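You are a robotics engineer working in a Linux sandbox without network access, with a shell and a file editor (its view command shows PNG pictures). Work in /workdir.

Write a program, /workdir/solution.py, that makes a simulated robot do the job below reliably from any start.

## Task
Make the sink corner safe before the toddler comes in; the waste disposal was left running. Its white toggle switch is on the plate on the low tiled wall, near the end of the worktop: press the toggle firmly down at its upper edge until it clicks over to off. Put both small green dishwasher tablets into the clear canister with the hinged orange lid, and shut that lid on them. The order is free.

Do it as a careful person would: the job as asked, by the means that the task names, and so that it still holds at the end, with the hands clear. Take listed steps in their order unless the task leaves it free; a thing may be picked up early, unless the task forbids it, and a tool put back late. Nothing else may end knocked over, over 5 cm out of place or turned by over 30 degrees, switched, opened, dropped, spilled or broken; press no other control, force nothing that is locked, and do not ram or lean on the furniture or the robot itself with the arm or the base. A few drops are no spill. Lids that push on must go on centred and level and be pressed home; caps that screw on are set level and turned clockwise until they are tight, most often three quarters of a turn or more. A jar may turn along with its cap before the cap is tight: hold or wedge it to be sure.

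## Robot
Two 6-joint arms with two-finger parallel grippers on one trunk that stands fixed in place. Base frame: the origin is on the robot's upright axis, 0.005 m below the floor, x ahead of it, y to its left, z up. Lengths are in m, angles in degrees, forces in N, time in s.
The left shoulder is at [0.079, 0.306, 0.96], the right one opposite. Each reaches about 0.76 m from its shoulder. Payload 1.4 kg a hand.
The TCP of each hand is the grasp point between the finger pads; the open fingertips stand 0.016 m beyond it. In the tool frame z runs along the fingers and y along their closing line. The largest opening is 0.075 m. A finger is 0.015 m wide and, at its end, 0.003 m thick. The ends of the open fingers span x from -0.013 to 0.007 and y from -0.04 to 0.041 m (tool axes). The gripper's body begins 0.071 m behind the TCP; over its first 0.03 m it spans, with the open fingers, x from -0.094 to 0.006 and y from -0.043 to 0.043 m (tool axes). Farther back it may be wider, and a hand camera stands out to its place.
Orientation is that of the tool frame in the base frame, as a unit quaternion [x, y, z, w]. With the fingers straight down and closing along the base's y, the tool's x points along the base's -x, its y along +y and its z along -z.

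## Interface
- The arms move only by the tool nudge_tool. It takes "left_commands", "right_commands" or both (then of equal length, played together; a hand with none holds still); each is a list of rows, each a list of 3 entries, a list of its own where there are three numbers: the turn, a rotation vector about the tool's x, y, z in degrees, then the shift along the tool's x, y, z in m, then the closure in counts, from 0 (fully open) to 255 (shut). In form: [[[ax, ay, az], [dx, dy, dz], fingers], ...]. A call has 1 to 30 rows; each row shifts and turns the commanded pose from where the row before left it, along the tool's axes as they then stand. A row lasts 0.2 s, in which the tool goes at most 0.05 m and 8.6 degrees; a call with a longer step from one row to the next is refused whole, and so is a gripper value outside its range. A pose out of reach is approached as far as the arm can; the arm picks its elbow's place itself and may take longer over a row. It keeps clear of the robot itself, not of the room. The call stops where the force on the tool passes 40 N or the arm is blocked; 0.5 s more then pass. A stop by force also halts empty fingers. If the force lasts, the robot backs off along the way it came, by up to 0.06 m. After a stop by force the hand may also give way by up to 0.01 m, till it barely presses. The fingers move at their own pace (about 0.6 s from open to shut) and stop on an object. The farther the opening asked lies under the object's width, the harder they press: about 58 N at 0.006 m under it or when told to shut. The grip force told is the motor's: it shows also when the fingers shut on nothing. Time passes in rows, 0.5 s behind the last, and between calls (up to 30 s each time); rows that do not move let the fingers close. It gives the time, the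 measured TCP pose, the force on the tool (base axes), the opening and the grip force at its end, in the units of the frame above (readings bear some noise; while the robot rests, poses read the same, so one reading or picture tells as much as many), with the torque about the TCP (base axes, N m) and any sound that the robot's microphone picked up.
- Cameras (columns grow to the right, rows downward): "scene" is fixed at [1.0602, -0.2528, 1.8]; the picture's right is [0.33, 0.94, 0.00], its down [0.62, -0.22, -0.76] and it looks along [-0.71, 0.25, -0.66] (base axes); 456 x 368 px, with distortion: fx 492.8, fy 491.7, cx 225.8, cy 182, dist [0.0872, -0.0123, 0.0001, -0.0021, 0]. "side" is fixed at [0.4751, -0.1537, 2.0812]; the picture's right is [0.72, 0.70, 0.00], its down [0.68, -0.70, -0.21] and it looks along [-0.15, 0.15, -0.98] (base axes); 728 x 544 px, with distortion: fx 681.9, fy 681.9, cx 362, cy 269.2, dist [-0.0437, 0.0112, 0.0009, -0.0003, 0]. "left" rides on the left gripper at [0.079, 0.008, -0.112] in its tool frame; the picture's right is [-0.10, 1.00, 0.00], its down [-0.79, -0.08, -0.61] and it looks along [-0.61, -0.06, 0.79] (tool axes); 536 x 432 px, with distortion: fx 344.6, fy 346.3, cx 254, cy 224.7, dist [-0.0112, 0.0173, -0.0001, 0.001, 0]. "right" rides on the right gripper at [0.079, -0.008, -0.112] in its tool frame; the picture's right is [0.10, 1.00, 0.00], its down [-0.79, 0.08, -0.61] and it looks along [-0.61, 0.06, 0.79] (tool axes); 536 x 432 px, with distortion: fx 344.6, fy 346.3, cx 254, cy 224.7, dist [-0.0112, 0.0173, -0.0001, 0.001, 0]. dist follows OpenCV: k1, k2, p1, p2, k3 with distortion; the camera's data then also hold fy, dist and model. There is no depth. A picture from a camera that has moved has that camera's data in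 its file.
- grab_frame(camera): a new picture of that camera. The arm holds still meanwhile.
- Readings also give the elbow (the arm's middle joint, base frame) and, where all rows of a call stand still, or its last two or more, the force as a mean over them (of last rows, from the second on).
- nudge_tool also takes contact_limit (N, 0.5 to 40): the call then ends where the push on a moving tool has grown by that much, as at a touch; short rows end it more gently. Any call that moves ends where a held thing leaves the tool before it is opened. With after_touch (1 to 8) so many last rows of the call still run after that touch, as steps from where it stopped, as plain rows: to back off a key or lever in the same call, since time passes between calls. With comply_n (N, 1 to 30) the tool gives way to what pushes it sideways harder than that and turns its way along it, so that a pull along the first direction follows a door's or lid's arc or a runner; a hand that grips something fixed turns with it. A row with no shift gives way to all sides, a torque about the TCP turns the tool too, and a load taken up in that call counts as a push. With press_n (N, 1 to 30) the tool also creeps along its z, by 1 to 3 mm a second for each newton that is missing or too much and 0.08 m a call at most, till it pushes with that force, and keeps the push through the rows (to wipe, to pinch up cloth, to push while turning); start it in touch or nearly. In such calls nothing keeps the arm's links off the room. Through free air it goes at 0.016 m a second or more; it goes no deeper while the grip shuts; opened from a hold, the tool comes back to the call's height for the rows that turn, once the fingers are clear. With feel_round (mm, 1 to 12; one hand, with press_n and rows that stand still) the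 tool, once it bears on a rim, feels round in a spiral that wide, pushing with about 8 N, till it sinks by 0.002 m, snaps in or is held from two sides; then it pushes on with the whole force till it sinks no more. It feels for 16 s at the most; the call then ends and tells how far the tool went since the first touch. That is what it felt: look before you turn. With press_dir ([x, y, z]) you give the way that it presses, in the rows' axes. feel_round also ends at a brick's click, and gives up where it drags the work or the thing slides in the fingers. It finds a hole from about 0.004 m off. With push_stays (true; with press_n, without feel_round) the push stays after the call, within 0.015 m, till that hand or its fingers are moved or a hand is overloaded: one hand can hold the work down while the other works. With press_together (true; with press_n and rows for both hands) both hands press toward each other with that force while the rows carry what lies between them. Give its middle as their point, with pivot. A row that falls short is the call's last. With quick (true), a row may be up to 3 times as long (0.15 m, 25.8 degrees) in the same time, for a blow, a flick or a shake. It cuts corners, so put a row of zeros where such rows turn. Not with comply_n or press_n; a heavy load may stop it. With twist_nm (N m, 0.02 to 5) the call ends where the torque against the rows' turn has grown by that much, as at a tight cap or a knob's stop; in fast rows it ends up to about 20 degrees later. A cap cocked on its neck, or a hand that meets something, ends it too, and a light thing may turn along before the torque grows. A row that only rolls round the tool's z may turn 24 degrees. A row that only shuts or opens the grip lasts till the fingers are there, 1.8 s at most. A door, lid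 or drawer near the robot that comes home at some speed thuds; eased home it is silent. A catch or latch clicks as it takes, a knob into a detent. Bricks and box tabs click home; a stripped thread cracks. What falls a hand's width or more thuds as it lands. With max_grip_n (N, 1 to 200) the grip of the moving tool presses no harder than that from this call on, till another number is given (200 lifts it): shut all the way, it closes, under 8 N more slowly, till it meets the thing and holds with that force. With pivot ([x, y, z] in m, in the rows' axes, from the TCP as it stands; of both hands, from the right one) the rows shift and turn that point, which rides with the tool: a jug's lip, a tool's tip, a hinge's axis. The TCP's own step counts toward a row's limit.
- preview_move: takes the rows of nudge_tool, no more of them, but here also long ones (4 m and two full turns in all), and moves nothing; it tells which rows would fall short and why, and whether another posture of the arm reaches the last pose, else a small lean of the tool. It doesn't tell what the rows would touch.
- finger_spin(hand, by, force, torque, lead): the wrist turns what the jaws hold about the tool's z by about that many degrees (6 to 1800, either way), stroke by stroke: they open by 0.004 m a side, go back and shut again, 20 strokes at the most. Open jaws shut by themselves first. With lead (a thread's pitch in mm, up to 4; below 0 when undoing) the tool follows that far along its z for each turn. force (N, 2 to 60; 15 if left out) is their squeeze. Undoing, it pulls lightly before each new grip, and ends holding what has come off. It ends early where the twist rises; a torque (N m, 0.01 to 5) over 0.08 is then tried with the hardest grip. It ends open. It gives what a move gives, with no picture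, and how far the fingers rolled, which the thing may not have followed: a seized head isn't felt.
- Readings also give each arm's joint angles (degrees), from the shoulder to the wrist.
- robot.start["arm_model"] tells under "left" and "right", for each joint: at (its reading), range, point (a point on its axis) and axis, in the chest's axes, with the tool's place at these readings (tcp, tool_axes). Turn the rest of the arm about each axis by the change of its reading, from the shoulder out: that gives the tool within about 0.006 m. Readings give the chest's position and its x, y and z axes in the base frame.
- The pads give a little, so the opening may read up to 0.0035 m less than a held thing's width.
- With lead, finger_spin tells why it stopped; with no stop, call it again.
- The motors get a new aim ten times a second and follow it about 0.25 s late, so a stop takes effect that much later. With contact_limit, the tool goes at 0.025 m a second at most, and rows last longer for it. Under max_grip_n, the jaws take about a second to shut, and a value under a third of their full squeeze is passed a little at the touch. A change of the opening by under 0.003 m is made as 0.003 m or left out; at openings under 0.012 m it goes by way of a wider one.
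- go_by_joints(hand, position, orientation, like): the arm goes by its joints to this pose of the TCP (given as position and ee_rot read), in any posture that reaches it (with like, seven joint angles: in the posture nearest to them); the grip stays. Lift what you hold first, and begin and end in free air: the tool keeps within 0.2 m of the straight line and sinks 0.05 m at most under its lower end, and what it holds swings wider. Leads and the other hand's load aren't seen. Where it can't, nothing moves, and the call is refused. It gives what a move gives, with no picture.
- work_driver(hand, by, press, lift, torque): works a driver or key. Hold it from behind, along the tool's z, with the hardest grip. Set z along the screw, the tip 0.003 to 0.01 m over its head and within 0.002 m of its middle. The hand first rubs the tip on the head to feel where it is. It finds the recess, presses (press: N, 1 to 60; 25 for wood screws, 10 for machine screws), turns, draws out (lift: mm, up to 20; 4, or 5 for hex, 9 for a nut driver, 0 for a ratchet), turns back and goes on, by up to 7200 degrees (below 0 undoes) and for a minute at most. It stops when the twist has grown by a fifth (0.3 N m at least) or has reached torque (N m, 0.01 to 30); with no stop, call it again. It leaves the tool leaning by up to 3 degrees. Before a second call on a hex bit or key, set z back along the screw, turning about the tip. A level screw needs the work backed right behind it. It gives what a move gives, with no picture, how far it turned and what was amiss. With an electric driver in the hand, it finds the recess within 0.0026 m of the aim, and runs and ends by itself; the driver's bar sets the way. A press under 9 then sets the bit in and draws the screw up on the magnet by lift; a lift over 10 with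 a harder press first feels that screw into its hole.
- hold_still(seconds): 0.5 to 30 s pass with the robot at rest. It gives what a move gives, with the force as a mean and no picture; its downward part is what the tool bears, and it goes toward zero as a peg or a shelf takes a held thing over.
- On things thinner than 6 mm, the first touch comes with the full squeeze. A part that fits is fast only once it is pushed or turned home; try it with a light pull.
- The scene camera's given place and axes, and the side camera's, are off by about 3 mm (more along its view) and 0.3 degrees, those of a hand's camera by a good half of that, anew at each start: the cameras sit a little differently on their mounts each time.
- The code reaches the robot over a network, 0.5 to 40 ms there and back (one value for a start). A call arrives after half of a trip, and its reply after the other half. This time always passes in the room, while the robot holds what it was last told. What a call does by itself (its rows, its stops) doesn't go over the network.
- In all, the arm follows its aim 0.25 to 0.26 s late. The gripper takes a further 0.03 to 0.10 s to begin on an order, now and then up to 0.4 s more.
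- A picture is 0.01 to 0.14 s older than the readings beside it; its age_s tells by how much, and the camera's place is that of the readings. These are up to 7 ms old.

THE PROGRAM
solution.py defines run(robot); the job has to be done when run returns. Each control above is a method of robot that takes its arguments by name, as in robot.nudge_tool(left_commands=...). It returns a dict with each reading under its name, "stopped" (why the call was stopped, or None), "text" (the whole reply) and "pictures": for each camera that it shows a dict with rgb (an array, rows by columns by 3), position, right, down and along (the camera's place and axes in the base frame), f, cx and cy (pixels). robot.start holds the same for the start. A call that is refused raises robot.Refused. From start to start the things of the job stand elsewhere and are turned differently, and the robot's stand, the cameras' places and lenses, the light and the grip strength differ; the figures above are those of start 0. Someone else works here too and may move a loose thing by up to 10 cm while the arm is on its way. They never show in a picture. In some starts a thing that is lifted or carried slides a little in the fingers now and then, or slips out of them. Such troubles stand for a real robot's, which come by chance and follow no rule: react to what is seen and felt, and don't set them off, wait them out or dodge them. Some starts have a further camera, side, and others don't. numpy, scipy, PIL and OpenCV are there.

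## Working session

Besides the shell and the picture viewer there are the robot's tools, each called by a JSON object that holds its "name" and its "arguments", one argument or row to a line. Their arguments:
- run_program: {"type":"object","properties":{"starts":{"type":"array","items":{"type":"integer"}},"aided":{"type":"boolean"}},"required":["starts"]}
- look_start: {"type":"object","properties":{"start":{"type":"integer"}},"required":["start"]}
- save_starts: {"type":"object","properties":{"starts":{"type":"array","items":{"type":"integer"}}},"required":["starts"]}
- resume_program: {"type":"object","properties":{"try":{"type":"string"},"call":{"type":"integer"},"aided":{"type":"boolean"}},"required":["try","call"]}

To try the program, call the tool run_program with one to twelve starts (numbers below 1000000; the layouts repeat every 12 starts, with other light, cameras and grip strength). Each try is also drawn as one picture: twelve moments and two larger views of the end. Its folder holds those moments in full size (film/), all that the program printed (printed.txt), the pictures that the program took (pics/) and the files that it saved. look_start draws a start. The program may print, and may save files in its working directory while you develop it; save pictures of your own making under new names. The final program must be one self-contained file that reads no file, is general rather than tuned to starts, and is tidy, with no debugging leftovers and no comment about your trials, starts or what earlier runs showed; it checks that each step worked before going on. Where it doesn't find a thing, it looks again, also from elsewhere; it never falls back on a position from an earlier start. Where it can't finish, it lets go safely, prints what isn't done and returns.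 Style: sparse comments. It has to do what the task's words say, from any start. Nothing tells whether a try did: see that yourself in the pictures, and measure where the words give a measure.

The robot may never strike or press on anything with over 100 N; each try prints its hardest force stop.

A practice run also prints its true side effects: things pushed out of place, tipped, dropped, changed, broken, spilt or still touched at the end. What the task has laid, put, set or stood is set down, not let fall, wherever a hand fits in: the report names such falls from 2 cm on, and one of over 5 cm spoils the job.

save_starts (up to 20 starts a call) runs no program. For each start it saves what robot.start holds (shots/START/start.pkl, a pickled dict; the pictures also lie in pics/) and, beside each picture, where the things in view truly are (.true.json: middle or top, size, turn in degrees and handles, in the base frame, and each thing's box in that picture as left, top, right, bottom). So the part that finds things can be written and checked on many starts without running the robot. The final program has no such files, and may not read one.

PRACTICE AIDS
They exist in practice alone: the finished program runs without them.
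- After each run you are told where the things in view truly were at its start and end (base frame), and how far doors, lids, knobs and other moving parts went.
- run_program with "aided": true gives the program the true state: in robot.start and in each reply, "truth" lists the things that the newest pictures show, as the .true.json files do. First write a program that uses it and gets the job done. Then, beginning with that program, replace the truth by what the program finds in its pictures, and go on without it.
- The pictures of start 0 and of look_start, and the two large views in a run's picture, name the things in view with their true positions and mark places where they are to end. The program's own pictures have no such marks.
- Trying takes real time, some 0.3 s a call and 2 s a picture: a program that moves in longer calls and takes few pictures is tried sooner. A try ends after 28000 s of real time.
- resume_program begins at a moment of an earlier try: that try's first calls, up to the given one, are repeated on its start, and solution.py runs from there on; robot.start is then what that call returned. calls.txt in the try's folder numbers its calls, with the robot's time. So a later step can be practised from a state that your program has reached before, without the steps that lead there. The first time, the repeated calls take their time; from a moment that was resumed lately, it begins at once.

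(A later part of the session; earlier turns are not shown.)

```bash
cd /workdir && wc -l src/*.py && cat src/a_head.py src/b_shapes.py src/c_arm.py
```

```text
   78 src/a_head.py
  141 src/b_shapes.py
  133 src/c_arm.py
  199 src/d_vision.py
  335 src/e_world.py
  140 src/f_space.py
  296 src/g_moves.py
  149 src/h_driver.py
  339 src/i_job.py
 1810 total
"""Switches the waste disposal off, puts both dishwasher tablets into the canister and shuts its lid.

Poses are 4 x 4 matrices, lengths metres, angles radians. Known shapes are fitted to the
pictures, and every approach is corrected by the hand's own camera.
"""
from functools import reduce

import cv2
import numpy as np
from numpy.linalg import inv, norm
from scipy.spatial.distance import cdist
from scipy.spatial.transform import Rotation

DEG = np.pi / 180
X, Y, Z = np.eye(3)
RNG = np.random.default_rng(0)


class Trouble(Exception):
    """A step did not work out."""


class NoWay(Trouble):
    """No free way leads to a posture."""


# ---------------------------------------------------------------- geometry

def unit(v):
    v = np.asarray(v, float)
    return v / (norm(v, axis=-1, keepdims=True) + 1e-12)


def pose(position=(0, 0, 0), rotation=np.eye(3)):
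    position = np.asarray(position, float)
    T = np.zeros(np.broadcast_shapes(position.shape[:-1], rotation.shape[:-2]) + (4, 4))
    T[..., :3, :3], T[..., :3, 3], T[..., 3, 3] = rotation, position, 1
    return T


def shift(x, y, z):
    return pose(np.stack(np.broadcast_arrays(x, y, z), -1))


def turn(axis, angle=1.0):
    vector = np.asarray(angle, float)[..., None] * axis
    matrix = Rotation.from_rotvec(vector.reshape(-1, 3)).as_matrix()
    return pose(rotation=matrix.reshape(vector.shape + (3,)))


def turn_of(T):
    return Rotation.from_matrix(T[..., :3, :3].reshape(-1, 3, 3)).as_rotvec().reshape(T.shape[:-2] + (3,))


def upright(state):
    return pose(state[..., :3]) @ turn(Z, state[..., 3])


def axes(z, x):
    z = unit(z)
    x = unit(x - z * np.sum(x * z, -1, keepdims=True))
    z = np.broadcast_to(z, x.shape)
    return np.stack([x, np.cross(z, x), z], -1)


def at(T):
    return T[..., :3, 3]


def apply(T, points):
    points = np.asarray(points, float)
    if points.ndim == 1:
        return T[..., :3, :3] @ points + at(T)
    return points @ np.swapaxes(T[..., :3, :3], -1, -2) + at(T)[..., None, :]


def wrap(angle, period=2 * np.pi):
    return (angle + period / 2) % period - period / 2


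# ---------------------------------------------------------------- shapes
# Room frame: origin in the toggle's pivot, x along the wall away from the worktop's end, y out of the wall.

TOP, END, FRONT = -0.116, -0.165, 0.546
MAT = [-0.16, 0.2, TOP, 0.23, 0.41, -0.112]
RACK = [0.255, 0.0, TOP, 1.0, 0.26, 0.15]
FURNITURE = np.array([
    MAT, RACK,
    [END, -0.01, -1.1, 2.0, FRONT, TOP],           # worktop
    [-0.153, -0.125, -1.1, 2.0, -0.006, 0.1],      # low wall
    [-0.076, -0.01, -0.039, 0.024, 0.0, 0.039],    # switch plate
    [END, -0.6, 0.076, 2.0, 0.011, 0.108],         # raised top
    [-0.16, -0.6, 0.1, 0.01, -0.02, 0.55],         # shelf riser
    [0.0, -0.6, 0.1, 0.35, -0.14, 0.4],            # cups and kettle
    [0.37, 0.25, TOP, 1.0, 0.39, 0.15],            # bottles
    [0.17, 0.06, TOP, 0.24, 0.135, -0.055],        # bottle nipple
    [0.155, 0.245, TOP, 0.22, 0.315, -0.07],       # pacifier
    [-0.14, 0.5, -0.4, 0.5, 0.565, -0.2],          # dishwasher controls
    [-0.13, 0.5, -0.38, 0.5, 0.62, -0.27],         # dishwasher handle
    [-2.0, -0.7, -1.1, -0.53, -0.17, 1.0],         # pantry
    [-2.0, -1.0, -1.1, 2.0, -0.54, 1.0],           # wall
])


def room_edges():
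    """Rows of: point, tangent, way to the brighter side (none for a dark joint), surface normal."""
    tiles, under, dark = -0.0064, TOP - 0.02, 0 * X
    tops = [((END, 0, TOP), (END, FRONT, TOP), X, Z), ((END, FRONT, TOP), (0.7, FRONT, TOP), -Y, Z),
            ((END, 0, under), (END, FRONT, under), Z, -5 * X), ((END, FRONT, under), (0.7, FRONT, under), Z, 5 * Y),
            ((END, -0.4, 0.107), (END, 0.01, 0.107), X, Z), ((END, 0.01, 0.107), (0.4, 0.01, 0.107), Z - Y, Y)]
    wall = [((-0.0755, -0.001, -0.0385), (0.0235, -0.001, -0.0385), Z, Y),
            ((-0.0755, tiles, 0.0385), (0.0235, tiles, 0.0385), -Z, Y),
            ((-0.0755, -0.001, -0.0385), (-0.0755, -0.001, 0.0385), X, Y),
            ((0.0235, -0.001, -0.0385), (0.0235, -0.001, 0.0385), -X, Y),
            ((-0.1513, tiles, -0.11), (-0.1513, tiles, 0.07), X, Y),
            ((0.145, tiles, -0.035), (0.145, tiles, 0.035), dark, Y)]
    wall += [((a, tiles, z), (b, tiles, z), dark, Y)
             for z in (-0.037, 0.0387) for a, b in ((-0.15, -0.085), (0.03, 0.25))]
    wall += [((x, tiles, a), (x, tiles, b), dark, Y)
             for x in (-0.0827, 0.0693, 0.221) for a, b in ((-0.112, -0.042), (0.042, 0.07))]
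    rows = []
    for lines, pitch in ((tops, 0.016), (wall, 0.009)):
        for a, b, bright, normal in lines:
            span = np.subtract(b, a)
            points = np.linspace(a, b, 2 * int(norm(span) / pitch) + 1)[1::2]
            rows += [np.r_[p, unit(span), bright, normal] for p in points]
    return np.array(rows)


ROOM_EDGES = room_edges()


class Prism:
    """An upright block with rounded corners; its outline may be padded all round."""

    def __init__(self, middle, half, corner, heights, coloured=False, hinged=False, pitch=0.009, padding=0):
        self.middle, self.half, self.corner, self.heights = middle, half, corner, heights
        self.coloured, self.hinged, self.padding = coloured, hinged, padding
        arc = np.linspace(0.01, 0.99, 5) if corner else [0.5]
        angles = np.concatenate([(k + np.array(arc)) * np.pi / 2 for k in range(4)])
        rays = np.c_[np.cos(angles), np.sin(angles), 0 * angles]
        ring = np.r_[middle, 0] + np.sign(rays) * (np.r_[half, 0] - corner) + corner * rays
        following = np.roll(ring, -1, 0)
        outward = unit(np.cross(following - ring, Z))
        self.normals = np.r_[outward, [-Z, Z]]
        self.offsets = np.r_[np.sum(outward * ring, 1), -heights[0], heights[1]]
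        lines = [(a + z * Z, b + z * Z) for z in heights for a, b in zip(ring, following) if norm(b - a) > 0.0015]
        lines += [(a + heights[0] * Z, a + heights[1] * Z) for a in ring]
        self.edges = np.array([np.r_[p, unit(b - a)] for a, b in lines
                               for p in np.linspace(a, b, 2 * max(1, round(norm(b - a) / pitch)) + 1)[1::2]])

    def outline(self, x, y):
        dx = np.abs(x - self.middle[0]) - (self.half[0] - self.corner)
        dy = np.abs(y - self.middle[1]) - (self.half[1] - self.corner)
        return beyond(dx, dy) - self.corner

    def distance(self, x, y, z):
        return beyond(self.outline(x, y), np.maximum(self.heights[0] - z, z - self.heights[1]))

    def hit(self, origin, rays):
        """How far along each ray the block begins."""
        slope = rays @ self.normals.T + 1e-15
        t = (self.offsets - self.normals @ origin) / slope
        enter, leave = np.where(slope < 0, t, 0).max(-1), np.where(slope > 0, t, np.inf).min(-1)
        return np.where(enter < leave, enter, np.inf)


def beyond(*gaps):
    """Signed distance to a box, from the signed distances along its axes."""
    return np.sqrt(sum(np.maximum(g, 0) ** 2 for g in gaps)) + np.minimum(reduce(np.maximum, gaps), 0)


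def box_distance(points, boxes):
    x = np.ascontiguousarray(np.moveaxis(points, -1, 0), np.float32)
    return np.min([beyond(*(np.maximum(box[k] - x[k], x[k] - box[k + 3]) for k in range(3)))
                   for box in np.float32(boxes)], 0)


def mat_distance(points):
    return box_distance(points * [1, 1, 0], [MAT + np.r_[-Z, Z]])


def brink_distance(points):
    return np.minimum(points[..., 0] - END, FRONT - points[..., 1])


# Canister frame: origin in the middle of the rim, hinge on the +y side. Hinged parts are given from the hinge.
HINGE, DEPTH, FLOOR, WIDE_OPEN = 0.066, 0.088, -0.084, 100 * DEG
BOWL = Prism((0, 0), (0.0625, 0.065), 0.025, (-DEPTH, 0))
HOLLOW = Prism((0, 0), (0.058, 0.0605), 0.024, (FLOOR, 1))
LID = [
    Prism((0, -0.069), (0.0647, 0.0638), 0.03, (0, 0.012), True, True),
    Prism((0, -0.069), (0.0614, 0.0605), 0.0265, (0.012, 0.0146), True, True),
    Prism((0, -0.141), (0.0213, 0.0135), 0, (0.0053, 0.0128), True, True),           # tab
    Prism((0, 0), (0.035, 0.004), 0, (-0.004, 0.004), True, True),                   # hinge
    Prism((0, 0.066), (0.0304, 0.0024), 0, (-0.03, 0), True),                        # hinge plate
    Prism((0, -0.0555), (0.0214, 0.0214), 0.0214, (0.081, 0.0905), True, True),      # pump knob
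    Prism((0, -0.0555), (0.007, 0.007), 0.007, (0.045, 0.081), False, True),         # pump rod
    Prism((0, -0.0555), (0.022, 0.022), 0.022, (0.0146, 0.045), False, True),        # pump body
    Prism((0.036, -0.099), (0.009, 0.009), 0.009, (0.0146, 0.022), False, True),     # release button
    Prism((-0.036, -0.099), (0.005, 0.005), 0.005, (0.0146, 0.028), False, True),    # indicator peg
]

TOGGLE = Prism((0, 0.017), (0.005, 0.007), 0, (-0.0035, 0.0035), pitch=0.002)

THICK = 0.015
TABLET = [Prism((0, 0), (0.0153, 0.0103), 0, (0.0045, 0.0048), True, pitch=0.003, padding=0.0027),
          Prism((0, 0), (0.0153, 0.0103), 0, (-0.0048, -0.0009), pitch=0.003, padding=0.0027)]
TABLET_HALF = np.array([0.018, 0.013, THICK / 2])
TABLET_CORNERS = TABLET_HALF * [(x, y, z) for x in (-1, 1) for y in (-1, 1) for z in (-1, 1)]
TABLET_RESTS = [pose(), turn(X, np.pi), turn(X, np.pi / 2), turn(Y, np.pi / 2)]


def lid_pose(angle):
    return shift(0, HINGE, 0) @ turn(-X, angle)


def lid_distance(coordinates):
    return np.min([part.distance(*coordinates) for part in LID if part.hinged], 0)


# ---------------------------------------------------------------- arms

OPEN = 0.075
FOLDED = np.array([0, -35, 125, 30, 0, 0]) * DEG
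TIP = np.array([0.0, 0, 0.013])
WRIST = np.array([-0.044, 0, -0.1663])
SHOULDER, UPPER, FORE, CRANK, NECK = 0.02, 0.264, 0.245, 0.06, 0.074


def beads(first, last, count):
    return np.linspace(first, last, count)


LINK_BALLS = [beads((0, 0, 0.09, 0.045), (0, 0, UPPER, 0.055), 4),
              beads((-CRANK, 0, 0.03, 0.05), (-CRANK, 0, FORE, 0.04), 6),
              beads((-0.04, 0, 0.025, 0.035), (-0.065, 0, NECK, 0.042), 2)]
PALM_BALLS = np.concatenate([
    beads((-0.044, 0, -0.178, 0.04), (-0.044, 0, -0.103, 0.032), 4), [(-0.072, 0, -0.1, 0.025)],
    *[beads((-0.003, y, -0.078, 0.009), (-0.085, y, -0.078, 0.009), 4) for y in (-0.036, 0.036)],
    beads((-0.003, 0, -0.123, 0.0075), (0.066, 0, -0.123, 0.0075), 7), [(0.089, 0, -0.123, 0.021)]])
FINGER_BALLS = np.array([
    (0.003, 0.0015, 0.0135, 0.003), (-0.005, 0.0015, 0.0135, 0.003), (0.0025, 0.002, 0.006, 0.004),
    (-0.013, 0.002, 0.005, 0.004), (0.002, 0.003, -0.003, 0.005), (-0.02, 0.003, -0.004, 0.005),
    (0.001, 0.005, -0.013, 0.006), (-0.028, 0.004, -0.013, 0.006), (0, 0.008, -0.024, 0.008),
    (-0.019, 0.006, -0.022, 0.008), (-0.037, 0.005, -0.024, 0.008), (-0.001, 0.011, -0.038, 0.01),
    (-0.025, 0.01, -0.039, 0.01), (-0.048, 0.008, -0.038, 0.01), (-0.002, 0.015, -0.055, 0.012),
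    (-0.03, 0.014, -0.056, 0.012), (-0.06, 0.014, -0.055, 0.012), (-0.084, 0.014, -0.063, 0.013)])
TABLET_BALLS = np.r_[beads((-0.01, 0, 0, THICK / 2), (0.01, 0, 0, THICK / 2), 3), np.c_[TABLET_CORNERS, np.zeros(8)]]
BODY = slice(0, sum(map(len, LINK_BALLS)) + len(PALM_BALLS))
FINGERS = slice(BODY.stop, BODY.stop + 2 * len(FINGER_BALLS))
FINGER_CORNERS = np.array([
    (0.005, 0, 0.017), (-0.007, 0, 0.017), (0.005, 0.004, 0.017), (0.007, 0, -0.075), (0.007, 0.024, -0.058),
    (0.007, 0.024, -0.075), (-0.075, 0, -0.056), (-0.094, 0, -0.075), (-0.094, 0.024, -0.075)])


class Arm:
    """Joint values are: base yaw, three pitches, wrist yaw, roll."""

    def __init__(self, name, start):
        model = start["arm_model"][name]
        self.name = name
        self.sign = np.sign(model["axis"][0][2])
        self.base = np.array(start["chest position"]) + [*model["point"][0][:2], model["point"][1][2]]
        self.low, self.high = np.sort([self.joints(ends) for ends in np.transpose(model["range"])], 0)
        self.low[2] = np.arctan2(CRANK, FORE) + 2 * DEG
        self.update(start)
        self.mount = inv(self.read_pose) @ camera_pose(start["pictures"][name])
        self.command, self.aim, self.trim, self.opening = self.read_pose, self.read, 0, OPEN
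        self.home, self.held, self.held_up = FOLDED, None, None

    def joints(self, angles):
        a = np.array(angles, float)
        return np.array([self.sign * a[0], a[1], a[3], a[4], self.sign * (a[5] - 90), self.sign * a[6]]) * DEG

    def update(self, reply):
        position, orientation, angles, self.width = (
            reply[f"{self.name}_{key}"] for key in ("position", "ee_rot", "joint angles", "width"))
        self.reading = dict(position=position, orientation=orientation, like=angles)
        self.read, self.read_pose = self.joints(angles), pose(position, Rotation.from_quat(orientation).as_matrix())

    @property
    def lag(self):
        return norm(at(self.command - self.read_pose))

    @property
    def gripping(self):
        return self.opening == 0 and 0.009 < self.width < 0.047

    def check_hold(self):
        if self.held is not None and not self.gripping:
            self.held = None
            raise Trouble("the tablet slipped out")

    def take(self, tool, tablet):
        self.held, self.held_up = inv(tool) @ tablet, tool[2, :3]
        self.held[1, 3] = 0

    def links(self, q):
        upper = pose(self.base) @ turn(Z, q[..., 0]) @ shift(SHOULDER, 0, 0) @ turn(Y, q[..., 1])
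        fore = upper @ shift(0, 0, UPPER) @ turn(Y, q[..., 2])
        neck = fore @ shift(-CRANK, 0, FORE) @ turn(Y, q[..., 3])
        return upper, fore, neck, neck @ shift(0, 0, NECK) @ turn(X, q[..., 4]) @ turn(Z, q[..., 5]) @ pose(-WRIST)

    def forward(self, q):
        return self.links(q)[3]

    def inverse(self, T):
        """Joint values for a pose; out of reach, the elbow's value falls below its range."""
        wrist = apply(T, WRIST) - self.base
        yaw = np.arctan2(wrist[..., 1], wrist[..., 0])
        R = turn(-Z, yaw) @ T
        pitch = np.arctan2(R[..., 0, 2], R[..., 2, 2])
        out = np.hypot(wrist[..., 0], wrist[..., 1]) - SHOULDER - NECK * np.sin(pitch)
        up = wrist[..., 2] - NECK * np.cos(pitch)
        fore = np.hypot(CRANK, FORE)
        cosine = (out ** 2 + up ** 2 - UPPER ** 2 - fore ** 2) / (2 * UPPER * fore)
        bend = np.arccos(np.clip(cosine, -1, 1))
        shoulder = np.arctan2(out, up) - np.arctan2(fore * np.sin(bend), UPPER + fore * np.cos(bend))
        elbow = bend + np.arctan2(CRANK, FORE)
        return np.stack([yaw, shoulder, elbow - np.maximum(cosine - 1, 0), wrap(pitch - shoulder - elbow),
                         np.arcsin(np.clip(-R[..., 1, 2], -1, 1)), np.arctan2(R[..., 1, 0], R[..., 1, 1])], -1)

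    def wrist_ahead(self, q):
        """How far the wrist stands before the base's axis, on which the base's yaw is undefined."""
        x, y, _ = np.moveaxis(apply(self.forward(q), WRIST) - self.base, -1, 0)
        return x * np.cos(q[..., 0]) + y * np.sin(q[..., 0])

    def slack(self, q):
        """How far the joints are from their limits; a nearly straight elbow leaves little reach to spare."""
        bend = q[..., 2] - self.low[2]
        return np.minimum(np.minimum(q - self.low, self.high - q).min(-1), 0.7 * bend ** 2)

    def aimed(self, point, angles, local=TIP):
        """The pose with a point of the tool at the given point; pitch, yaw and roll count from the arm's plane."""
        x, y, _ = np.moveaxis(point - self.base, -1, 0)
        return (pose(point) @ turn(Z, np.arctan2(y, x)) @ turn(Y, angles[..., 0]) @ turn(X, angles[..., 1])
                @ turn(Z, angles[..., 2]) @ pose(-local))

    def balls(self, q, width):
        """Centres and radii of balls that cover the arm, its fingers and a held tablet."""
        finger = FINGER_BALLS + [0, width / 2, 0, 0]
        hand = np.r_[PALM_BALLS, finger, finger * [1, -1, 1, 1]]
        if self.held is not None:
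            hand = np.r_[hand, np.c_[apply(self.held, TABLET_BALLS[:, :3]), TABLET_BALLS[:, 3]]]
        groups = LINK_BALLS + [hand]
        centres = [apply(T, group[:, :3]) for T, group in zip(self.links(q), groups)]
        return np.concatenate(centres, -2), np.concatenate(groups)[:, 3]


def camera_pose(picture):
    return pose(picture["position"], axes(picture["along"], np.array(picture["right"])))
```

```bash
cd /workdir && cat src/d_vision.py src/e_world.py
```

```text
# ---------------------------------------------------------------- pictures

class View:
    """An undistorted picture, with the arms' readings at its time."""

    def __init__(self, name, picture, arms):
        self.name, self.arm = name, arms.get(name)
        self.postures = [(arm, arm.read.copy(), arm.width) for arm in arms.values()]
        self.focal = np.array([picture["f"], picture.get("fy", picture["f"])])
        self.centre = np.array([picture["cx"], picture["cy"]])
        lens = np.r_[np.c_[np.diag(self.focal), self.centre], [Z]], np.array(picture.get("dist", [0] * 5), float)
        rgb = np.ascontiguousarray(picture["rgb"])
        self.rgb = cv2.undistort(rgb, *lens).astype(np.float32)
        self.pose = camera_pose(picture)
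        valid = cv2.undistort(np.full(rgb.shape[:2], 255, np.uint8), *lens)
        if self.arm:
            self.read = self.arm.read.copy()
            self.mount = inv(self.arm.forward(self.read)) @ self.pose
            finger = FINGER_CORNERS + [0, self.arm.width / 2, 0]
            rail = [(0.003, y, z) for y in (-0.045, 0.045) for z in (-0.062, -0.1)]
            for part in (finger, finger * [1, -1, 1], rail):
                corners = self.pixels(apply(inv(self.arm.mount), part))
                cv2.fillConvexPoly(valid, cv2.convexHull(corners.astype(np.int32)), 0)
        self.valid = (cv2.erode(valid, np.ones((9, 9), np.uint8), borderValue=0) > 250).astype(np.float32)
        self.fields = {}

    def pixels(self, points):
        return np.clip(points[..., :2] / np.maximum(points[..., 2:], 1e-3) * self.focal + self.centre, -9999, 9999)

    def channel(self, colour):
        red, green, blue = np.moveaxis(self.rgb, 2, 0)
        if colour == "orange":
            return 5 * (red - green) / np.sqrt(red + green + 40)
        if colour == "green":
            return np.maximum(8 * (green - 0.7 * red - 0.3 * blue) / np.sqrt(red + green + 40), -2)
        return np.log((red + green + blue) / 3 + 25) / 0.012

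    def edge(self, colour, blur, pixels, normals, joint):
        """Strength of the expected edge or dark line at the pixels, and of any such thing there."""
        if (colour, blur) not in self.fields:
            dy, dx = np.gradient(cv2.GaussianBlur(self.channel(colour), (0, 0), blur) * blur)
            dxy, dxx = np.gradient(1.5 * blur * dx)
            dyy = np.gradient(1.5 * blur * dy, axis=0)
            self.fields[colour, blur] = [np.dstack(d) * self.valid[..., None] for d in ((dx, dy), (dxx, dxy, dyy))]
        slopes, bends = self.fields[colour, blur]
        nx, ny = normals[..., 0], normals[..., 1]
        dx, dy = np.moveaxis(sample(slopes, pixels), -1, 0)
        wanted, whole = dx * nx + dy * ny, np.sqrt(dx * dx + dy * dy)
        if joint.any():
            dxx, dxy, dyy = np.moveaxis(sample(bends, pixels), -1, 0)
            wanted = np.where(joint, dxx * nx * nx + 2 * dxy * nx * ny + dyy * ny * ny, wanted)
            whole = np.where(joint, np.sqrt(dxx * dxx + 2 * dxy * dxy + dyy * dyy), whole)
        return wanted, whole


def sample(image, pixels):
    grid = pixels.astype(np.float32).reshape(-1, pixels.shape[-2], 2)
    return cv2.remap(image, grid, None, cv2.INTER_LINEAR).reshape(pixels.shape[:-1] + image.shape[2:])


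class Thing:
    """Something whose outline can be fitted: the room, the canister or a tablet."""

    def __init__(self, name, colour, parts=()):
        self.name, self.colour, self.parts = name, colour, parts


class Tablet(Thing):
    """A tablet at a spot of the room frame, resting on one of its faces."""

    def __init__(self, spot, yaw, rest=pose()):
        super().__init__("tablet", "green", TABLET)
        self.spot, self.yaw, self.rest = spot, yaw, rest

    @property
    def place(self):
        return upright(np.r_[self.spot, self.yaw]) @ self.rest

    def apart(self, others):
        return all(norm(self.spot - other.spot) > 0.023 for other in others)


ROOM = Thing("room", "grey")
CANISTER = Thing("canister", "orange", LID)


class Outline:
    """The edges of a thing that one view should show in a given state of the world."""

    def __init__(self, world, thing, view, state):
        self.world, self.thing, self.view = world, thing, view
        frames = world.frames(thing, state)
        eye = at(world.camera(view, state))
        eyes = [apply(inv(T), eye) for T in frames]
        if thing is ROOM:
            rows, hinged = ROOM_EDGES, np.zeros(len(ROOM_EDGES), bool)
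            weight = np.clip(6 * np.sum(unit(eyes[0] - rows[:, :3]) * rows[:, 9:], 1) - 1, 0, 1)
        else:
            rows, hinged = self.colour_borders(frames, eye, eyes)
            weight = np.ones(len(rows))
        self.rows, self.hinged, self.weight = rows, hinged, weight
        self.joint = ~rows[:, 6:9].any(1)
        self.side = np.ones(len(rows))
        if len(rows):
            pixels, normals = self.trace(state)
            inward = self.project(state, rows[:, :3] + 1e-3 * rows[:, 6:9])[0] - pixels
            self.side = np.where(np.sum(inward * normals, 1) < 0, -1, 1)

    def colour_borders(self, frames, eye, eyes):
        parts = self.thing.parts
        rows = np.concatenate([part.edges for part in parts])
        hinged = np.concatenate([[part.hinged] * len(part.edges) for part in parts])
        T = np.array(frames)[hinged.astype(int)]
        rays = rows[:, :3] - np.array(eyes)[hinged.astype(int)]
        across = unit(np.cross(rays, rows[:, 3:]))
        rays = np.einsum("nij,snj->sni", T[:, :3, :3], np.array([rays + 5e-5 * across, rays - 5e-5 * across]))
        depth = np.array([p.hit(eyes[p.hinged], rays @ frames[p.hinged][:3, :3]) for p in parts])
        coloured = np.array([p.coloured for p in parts])[depth.argmin(0)] & np.isfinite(depth.min(0))
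        border = coloured[0] != coloured[1]
        inward = np.where(coloured[0, :, None], across, -across)
        rows[:, :3] += inward * [[-p.padding if p.coloured else p.padding] for p in parts for _ in p.edges]
        return np.c_[rows, inward][border], hinged[border]

    def project(self, states, *point_sets):
        to_camera = inv(self.world.camera(self.view, states))
        frames = [to_camera @ T for T in self.world.frames(self.thing, states)]
        return [self.view.pixels(self.carry(frames, points)) for points in point_sets or [self.rows[:, :3]]]

    def carry(self, frames, points):
        moved = apply(frames[0], points)
        if self.hinged.any():
            moved[..., self.hinged, :] = apply(frames[1], points[self.hinged])
        return moved

    def trace(self, states):
        pixels, ahead = self.project(states, self.rows[:, :3], self.rows[:, :3] + 1e-3 * self.rows[:, 3:6])
        return pixels, unit(ahead - pixels)[..., ::-1] * [1, -1] * self.side[:, None]

    def hide(self, state):
        """Drops what lies outside the picture or behind an arm or the lid."""
        if len(self.rows):
            points = self.carry(self.world.frames(self.thing, state), self.rows[:, :3])
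            shown = sample(self.view.valid, self.project(state)[0]) > 0.9
            self.weight = self.weight * (shown & self.world.in_sight(self.view, points, self.thing))
        return self

    def score(self, states, blur):
        wanted, whole = self.view.edge(self.thing.colour, blur, *self.trace(states), self.joint)
        return (wanted / (whole + 1) * np.abs(wanted) / (whole + 1e-6)) @ self.weight

    def match(self, state, reach):
        """For each point the nearby edge in the picture, its normal, and how good it is."""
        pixels, normals = self.trace(state)
        steps = np.linspace(-2.5, 2.5, 31) * reach
        wanted, whole = self.view.edge(self.thing.colour, 1, pixels + steps[:, None, None] * normals,
                                       normals, self.joint)
        peak = (wanted >= np.roll(wanted, 1, 0)) & (wanted > np.roll(wanted, -1, 0)) & (wanted > 0)
        peak[[0, -1]] = False
        merit = peak * (wanted / (whole + 1)) ** 2 * np.exp(-0.5 * (steps[:, None] / reach) ** 2)
        best, each = merit.argmax(0), np.arange(len(pixels))
        before, top, after = (wanted[best + k, each] for k in (-1, 0, 1))
        between = np.clip(0.5 * (after - before) / np.maximum(2 * top - before - after, 1e-9), -0.5, 0.5)
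        offset = steps[best] + (steps[1] - steps[0]) * between
        return pixels + offset[:, None] * normals, normals, merit[best, each] * self.weight


class Fit:
    """The state that best explains a thing's edges in some views, given a prior."""

    def __init__(self, world, thing, views, state, mean, cov, reaches=(4, 3, 2, 1.5, 1.5)):
        self.thing = thing
        used = world.involved(thing, views)
        prior = inv(cov[np.ix_(used, used)])
        nudges = np.r_[np.zeros((1, len(state))), 1e-5 * np.eye(len(state))[used]]
        state = state.copy()
        for reach in reaches:
            info, pull = prior.copy(), prior @ (mean - state)[used]
            self.matched, self.expected = np.zeros(len(views)), np.zeros(len(views))
            for k, view in enumerate(views):
                outline = Outline(world, thing, view, state).hide(state)
                if outline.weight.any():
                    found, normals, merit = outline.match(state, reach)
                    miss = np.sum((outline.project(state + nudges)[0] - found) * normals, -1)
                    slope = (miss[1:] - miss[0]) / 1e-5
                    weighted = slope * merit / (1.3 * reach) ** 2
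                    info, pull = info + weighted @ slope.T, pull - weighted @ miss[0]
                    self.matched[k], self.expected[k] = merit.sum(), outline.weight.sum()
            state[used] += np.linalg.solve(info, pull)
        change = (state - mean)[used]
        gain = cov[:, used] @ prior
        self.state = mean + gain @ change
        self.cov = cov - gain @ (cov[np.ix_(used, used)] - inv(info)) @ gain.T
        self.cov = (self.cov + self.cov.T) / 2
        self.surprise = change @ prior @ change
        self.support = self.matched.sum()
        self.share = self.support / max(self.expected.sum(), 1)
        self.merit = self.support - 0.2 * self.expected.sum() - 0.1 * self.surprise


# ---------------------------------------------------------------- what is known

PLAY = np.array([0.3, 0.35, 0.45, 0.45, 0.4, 0.4]) * DEG
RIM = TOP + DEPTH + 0.005


class World:
    """A joint Gaussian estimate of the room, the loose things, and the cameras' and joints' errors."""

    def __init__(self, arms):
        self.arms = arms
        spreads = {"room": [1, 1, 0.008, 1], "canister": [1] * 7, "tablet": [1] * 4}
        wobble = np.array([0.002, 0.002, 0.004, 0.004, 0.004, 0.004])
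        spreads.update({"scene mount": wobble, "side mount": wobble})
        for name in arms:
            spreads.update({name + " offset": np.array([1.2, 2.2, 2.8, 2.8, 2, 2.3]) * DEG,
                            name + " play": PLAY, name + " mount": 0.5 * wobble})
        ends = np.cumsum([len(s) for s in spreads.values()])
        self.slots = {name: np.arange(end - len(s), end) for (name, s), end in zip(spreads.items(), ends)}
        self.state = np.zeros(ends[-1])
        self.cov = np.diag(np.concatenate(list(spreads.values())) ** 2)
        self.state[self.slots["canister"]] = [0, 0.3, RIM, 0, 0, 0, WIDE_OPEN]
        self.canister_seen, self.lid_angles = False, [WIDE_OPEN]
        self.tablets = []

    def __getitem__(self, name):
        return self.state[self.slots[name]]

    def involved(self, thing, views):
        names = {"room", thing.name}
        names |= {name for name in self.slots for view in views if name.startswith(view.name)}
        return np.sort(np.concatenate([self.slots[name] for name in names]))

    def afresh(self, name, value, spread):
        """Mean and covariance with one entry forgotten."""
        mean, cov, slot = self.state.copy(), self.cov.copy(), self.slots[name]
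        mean[slot] = value
        cov[slot, :] = cov[:, slot] = 0
        cov[slot, slot] = np.square(spread)
        return mean, cov

    def arm_moved(self, arm, angle):
        slot, keep = self.slots[arm.name + " play"], np.exp(-angle / 0.25)
        self.state[slot] *= keep
        self.cov[slot, :] *= keep
        self.cov[:, slot] *= keep
        self.cov[slot, slot] += (1 - keep ** 2) * PLAY ** 2

    def joint_error(self, arm, states=None):
        states = self.state if states is None else states
        return states[..., self.slots[arm.name + " offset"]] + states[..., self.slots[arm.name + " play"]]

    def other(self, arm):
        return self.arms["left" if arm.name == "right" else "right"]

    def posture(self, arm):
        return arm.read + self.joint_error(arm)

    def tool(self, arm):
        return arm.forward(self.posture(arm)) @ inv(arm.forward(arm.read)) @ arm.read_pose

    def camera(self, view, states):
        wobble = states[..., self.slots[view.name + " mount"]]
        T = view.arm.forward(view.read + self.joint_error(view.arm, states)) @ view.mount if view.arm else view.pose
        return T @ pose(wobble[..., :3]) @ turn(wobble[..., 3:])

    def frames(self, thing, states):
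        T, own = upright(states[..., self.slots["room"]]), states[..., self.slots[thing.name]]
        if thing is ROOM:
            return [T]
        if thing is CANISTER:
            T = T @ upright(own) @ turn(own[..., 4:7] * [1, 1, 0])
            return [T, T @ lid_pose(own[..., 6])]
        return [T @ upright(own) @ thing.rest]

    def where(self, thing):
        return self.frames(thing, self.state)[0]

    @property
    def lid(self):
        return self.frames(CANISTER, self.state)[1]

    @property
    def lid_angle(self):
        return self["canister"][6]

    def in_sight(self, view, points, thing):
        eye = at(self.camera(view, self.state))
        rays = points - eye
        free = np.full(len(points), eye[2] > self["room"][2] + TOP)
        for arm, read, width in view.postures:
            if arm is not view.arm:
                centres, radii = arm.balls(read + self.joint_error(arm), width)
                t = np.clip((centres - eye) @ rays.T / np.sum(rays * rays, 1), 0, 1)
                free &= (norm(eye + t[..., None] * rays - centres[:, None], axis=2) > radii[:, None]).all(0)
        if self.canister_seen and thing is not CANISTER:
            lid = self.lid
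            for part in LID:
                if part.hinged:
                    free &= part.hit(apply(inv(lid), eye), rays @ lid[:3, :3]) > 1
        return free

    def draw(self, mean, cov, count):
        values, vectors = np.linalg.eigh(cov)
        return mean + RNG.normal(size=(count, len(mean))) @ (vectors * np.sqrt(np.maximum(values, 0))).T

    def rate(self, thing, views, centre, states, blur):
        total = np.zeros(len(states))
        for view in views:
            outline = Outline(self, thing, view, centre)
            if len(outline.rows):
                total += np.concatenate([outline.score(states[k:k + 1000], blur) for k in range(0, len(states), 1000)])
        return total

    def search(self, thing, views, groups, jitter, mean, cov, keep):
        """Rates groups of similar guesses against the views, and fits from the most promising."""
        leaders = []
        for group in groups:
            rating = self.rate(thing, views, group.mean(0), group, 3)
            leaders.append((rating.max(), group[rating.argmax()]))
        leaders.sort(key=lambda leader: -leader[0])
        refined = []
        for _, best in leaders[:3 * keep]:
            for blur, scale in ((3, 1), (2, 0.15)):
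                group = np.r_[[best], self.draw(best, scale * jitter, 200)]
                rating = self.rate(thing, views, best, group, blur)
                best = group[rating.argmax()]
            refined.append((rating.max(), best))
        refined.sort(key=lambda leader: -leader[0])
        return max((Fit(self, thing, views, best, mean, cov) for _, best in refined[:keep]), key=lambda f: f.merit)

    def guesses(self, name, mean, low, high, count, others=0.3):
        """States with one entry drawn evenly from a range."""
        states = self.draw(mean, others * self.cov, count)
        states[:, self.slots[name]] = RNG.uniform(low, high, (count, len(low)))
        return states

    def jitter(self, name, spread, others=0.2):
        cov, slot = others * self.afresh(name, 0, 0)[1], self.slots[name]
        cov[slot, slot] = np.square(spread)
        return cov

    def find_room(self, views):
        """Searches all that lies before the robot for the corner of the worktop."""
        mean, cov = self.afresh("room", [0.6, -0.2, 1.031, 0.5], [1, 1, 0.007, 1])
        groups = [self.guesses("room", mean, [0.3, -0.85, 1.031, yaw], [1.05, 0.45, 1.031, yaw + 4 * DEG], 3000)
                  for yaw in np.arange(-32, 100, 4) * DEG]
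        fit = self.search(ROOM, views, groups, self.jitter("room", [0.012, 0.012, 0.003, 0.03]), mean, cov, 6)
        for _ in range(2):
            best, span = fit.state[self.slots["room"]], np.array([0.04, 0.04, 0.005, 0.07])
            groups = [self.guesses("room", mean, best - span, best + span, 500) for _ in range(6)]
            again = self.search(ROOM, views, groups, self.jitter("room", [0.005, 0.005, 0.003, 0.01]), mean, cov, 3)
            fit = max(fit, again, key=lambda f: f.merit)
        return fit

    def see_room(self, views):
        """Finds the errors of the views' cameras and arms from the room's edges."""
        groups = [self.draw(self.state, scale * self.cov, 300) for scale in np.linspace(0.2, 2.5, 9)]
        return self.believe(self.search(ROOM, views, groups, 0.1 * self.cov, self.state, self.cov, 3), 25, 0.35)

    def toggle_down(self, view):
        """By how much better the picture fits a toggle that points down than one that points up."""
        wall = inv(self.camera(view, self.state)) @ self.where(ROOM)
        points, tangents = TOGGLE.edges[:, :3], TOGGLE.edges[:, 3:]
        scores = []
        for angle in (-20 * DEG, 20 * DEG):
            T = wall @ pose(RNG.normal(0, 0.0008, (60, 3))) @ turn(X, angle)
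            pixels, ahead = view.pixels(apply(T, points)), view.pixels(apply(T, points + 1e-3 * tangents))
            wanted, whole = view.edge("grey", 1, pixels, unit(ahead - pixels)[..., ::-1] * [1, -1], np.False_)
            scores.append(np.mean((wanted / (whole + 1)) ** 2, 1).max())
        return scores[0] - scores[1]

    def believe(self, fit, support, share):
        good = fit.support >= support and fit.share >= share and fit.surprise < 45
        if good:
            self.state, self.cov = fit.state, fit.cov
        return good

    def seek_canister(self, views, angles):
        """Searches the whole worktop for the lid."""
        span = np.ptp(angles)
        mean, cov = self.afresh("canister", [0, 0.3, RIM, 0, 0, 0, np.mean(angles)],
                                [1, 1, 0.002, 30, 0.02, 0.02, 0.01 + span])
        tints = [(view, view.channel("orange"), inv(self.camera(view, mean))) for view in views]
        groups = []
        for angle in angles:
            for yaw in np.arange(0, 360, 15) * DEG:
                group = self.guesses("canister", mean, [END, 0.05, RIM, yaw, 0, 0, angle],
                                     [0.3, FRONT, RIM, yaw + 15 * DEG, 0, 0, angle], 2500)
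                middle = apply(self.frames(CANISTER, group)[1], [0, -0.069, 0.007])
                tint = sum(sample(orange, view.pixels(apply(T, middle))) for view, orange, T in tints)
                groups.append(group[np.argsort(-tint)[:400]])
        jitter = self.jitter("canister", [0.007, 0.007, 0, 0.1, 0, 0, 0.1 * span])
        return self.search(CANISTER, views, groups, jitter, mean, cov, 4)

    def see_canister(self, views):
        """Follows the canister, whose lid stands about at one of the possible angles, also if it was moved."""
        fits, angles = [], self.lid_angles
        if self.canister_seen:
            slot, span = self.slots["canister"], np.ptp(angles)
            mean, cov = self.state.copy(), self.cov.copy()
            mean[slot[6]] = np.mean(angles)
            cov[slot, slot] += np.square([0.002, 0.002, 0.0003, 0.02, 0.003, 0.003, 0.002])
            groups = [self.draw(mean, cov, 300) for _ in angles]
            for group, angle in zip(groups, angles):
                group[:, slot[6]] = RNG.normal(angle, 0.4 * span / len(angles), len(group))
            jitter = 0.2 * np.cov(groups[0].T)
            cov[slot[6], slot[6]] += span ** 2
            fits.append(self.search(CANISTER, views, groups, jitter, mean, cov, 2))
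        if not fits or fits[0].share < 0.45 and fits[0].expected.sum() > 40:
            elsewhere = self.seek_canister(views, angles[::2])
            if all(elsewhere.merit > fit.merit + 3 and elsewhere.share > max(fit.share, 0.35) for fit in fits):
                fits.append(elsewhere)
        stored, before = self.stored(), self["canister"]
        found = self.believe(fits[-1], 15, 0.3)
        for tablet in stored:
            tablet.spot = apply(upright(self["canister"]) @ inv(upright(before)), tablet.spot)
            tablet.yaw += self["canister"][3] - before[3]
        self.canister_seen |= found
        return found

    def canister_moved(self, view):
        fit = Fit(self, CANISTER, [view], self.state, self.state, self.cov)
        moved = self.canister_seen and fit.expected.sum() > 30 and fit.share < 0.17
        if moved:
            self.canister_seen = self.see_canister([view])
        return moved

    def eye(self, view):
        return at(inv(self.where(ROOM)) @ self.camera(view, self.state))

    def overlooked(self, view, points):
        """The pixels of points of the room, and whether the view shows them from well above."""
        pixels = view.pixels(apply(inv(self.camera(view, self.state)) @ self.where(ROOM), points))
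        return pixels, (sample(view.valid, pixels) > 0.5) & (unit(self.eye(view) - points)[..., 2] > 0.5)

    def green_spots(self, view):
        """Places on the worktop where a tablet may lie, in the room frame."""
        x, y = np.meshgrid(np.arange(END - 0.02, 0.5, 0.002), np.arange(0, FRONT + 0.02, 0.002))
        grid = at(shift(x, y, TOP + THICK))
        pixels, valid = self.overlooked(view, grid)
        green = sample(view.channel("green"), pixels)
        green = np.maximum(green - np.median(np.r_[0, green[valid]]), 0) * valid
        peaks = cv2.GaussianBlur(green, (0, 0), 4) - cv2.GaussianBlur(green, (0, 0), 14)
        spots = []
        while peaks.max() > 2.5 and len(spots) < 4:
            spot = grid.reshape(-1, 3)[peaks.argmax()]
            peaks[norm(grid - spot, axis=2) < 0.022] = 0
            if box_distance(np.linspace(spot, self.eye(view), 100), [RACK]).min() > 0:
                spots.append(spot)
        return spots

    def in_canister(self, spot):
        x, y, _ = apply(inv(self.where(CANISTER)) @ self.where(ROOM), spot)
        return BOWL.distance(x, y, -DEPTH / 2) < 0

    def stored(self):
        return [tablet for tablet in self.tablets if self.in_canister(tablet.spot)]

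    def loose(self):
        return [tablet for tablet in self.tablets if not self.in_canister(tablet.spot)]

    def ground(self, spot):
        """The height that a thing at this spot lies on, and its uncertainty."""
        if self.in_canister(spot):
            return self["canister"][2] + FLOOR, 0.003
        from_mat = mat_distance(spot)
        return np.interp(from_mat, [-0.02, 0.02], [MAT[5], TOP]), 0.002 if from_mat < 0.025 else 0.0007

    def fit_tablet(self, view, spot):
        best = None
        for rest in TABLET_RESTS:
            ground, doubt = self.ground(spot)
            middle = np.r_[spot[:2], ground + np.abs(rest[2, :3]) @ TABLET_HALF]
            mean, cov = self.afresh("tablet", [*middle, 0], [0.05, 0.05, doubt, 30])
            span = np.array([0.014, 0.014, 0])
            groups = [self.guesses("tablet", mean, [*middle - span, yaw], [*middle + span, yaw + 20 * DEG], 200, 0)
                      for yaw in np.arange(0, 180, 20) * DEG]
            jitter = self.jitter("tablet", [0.002, 0.002, 0, 0.1], 0)
            fit = self.search(Tablet(middle, 0, rest), [view], groups, jitter, mean, cov, 2)
            if best is None or fit.share > best.share + 0.08 and fit.support > 0.8 * best.support:
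                best = fit
            if best.share > 0.52:
                break
        return self.placed(best)

    def placed(self, fit):
        fit.thing.spot, (fit.thing.yaw,) = np.split(fit.state[self.slots["tablet"]], [3])
        return fit

    def forget_tablets(self, view, spots):
        for tablet in self.loose():
            rim = tablet.spot + 0.02 * np.array([X, Y, -X, -Y])
            shown = self.overlooked(view, rim)[1] & self.in_sight(view, apply(self.where(ROOM), rim), ROOM)
            if shown.all() and all(norm(spot - tablet.spot) > 0.025 for spot in spots):
                self.tablets.remove(tablet)

    def ambiguous(self, view, spot):
        """Whether what seems to lie behind the canister may as well lie higher up within it."""
        ray = self.eye(view) - spot
        x, y, _ = apply(inv(upright(self["canister"])), np.linspace(spot, spot + 0.03 * ray / ray[2], 8)).T
        return not self.in_canister(spot) and HOLLOW.outline(x, y).min() < -0.005

    def see_tablets(self, views):
        """Notes the tablets that the views show; those in the canister are counted in one view alone."""
        sightings = []
        for view in views:
            spots = self.green_spots(view)
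            self.forget_tablets(view, spots)
            sightings += [(self.fit_tablet(view, spot), view) for spot in spots]
        seen, counting = [], None
        for fit, view in sorted(sightings, key=lambda sighting: -sighting[0].merit):
            tablet = fit.thing
            support, share = (9, 0.4) if tablet.apart(self.tablets) else (18, 0.48)
            if fit.support < support or fit.share < share or not tablet.apart(seen) or self.ambiguous(view, tablet.spot):
                continue
            if not self.in_canister(tablet.spot):
                former = [old for old in self.loose() if not tablet.apart([old])]
            elif counting in (None, view):
                former, counting = self.stored(), view
            else:
                continue
            seen.append(tablet)
            if former:
                self.tablets.remove(min(former, key=lambda old: norm(old.spot - tablet.spot)))
        self.tablets += seen

    def track(self, tablet, view):
        """Learns where the hand stands against a tablet, and tells whether that still lies at its spot."""
        mean, cov = self.afresh("tablet", [*tablet.spot, tablet.yaw], [0.005, 0.005, self.ground(tablet.spot)[1], 0.12])
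        groups = [self.draw(mean, scale * cov, 400) for scale in (0.3, 0.6, 1, 1.5, 2, 3)]
        fit = self.search(tablet, [view], groups, 0.1 * cov, mean, cov, 3)
        return self.believe(fit, 12, 0.36) and bool(self.placed(fit))
```

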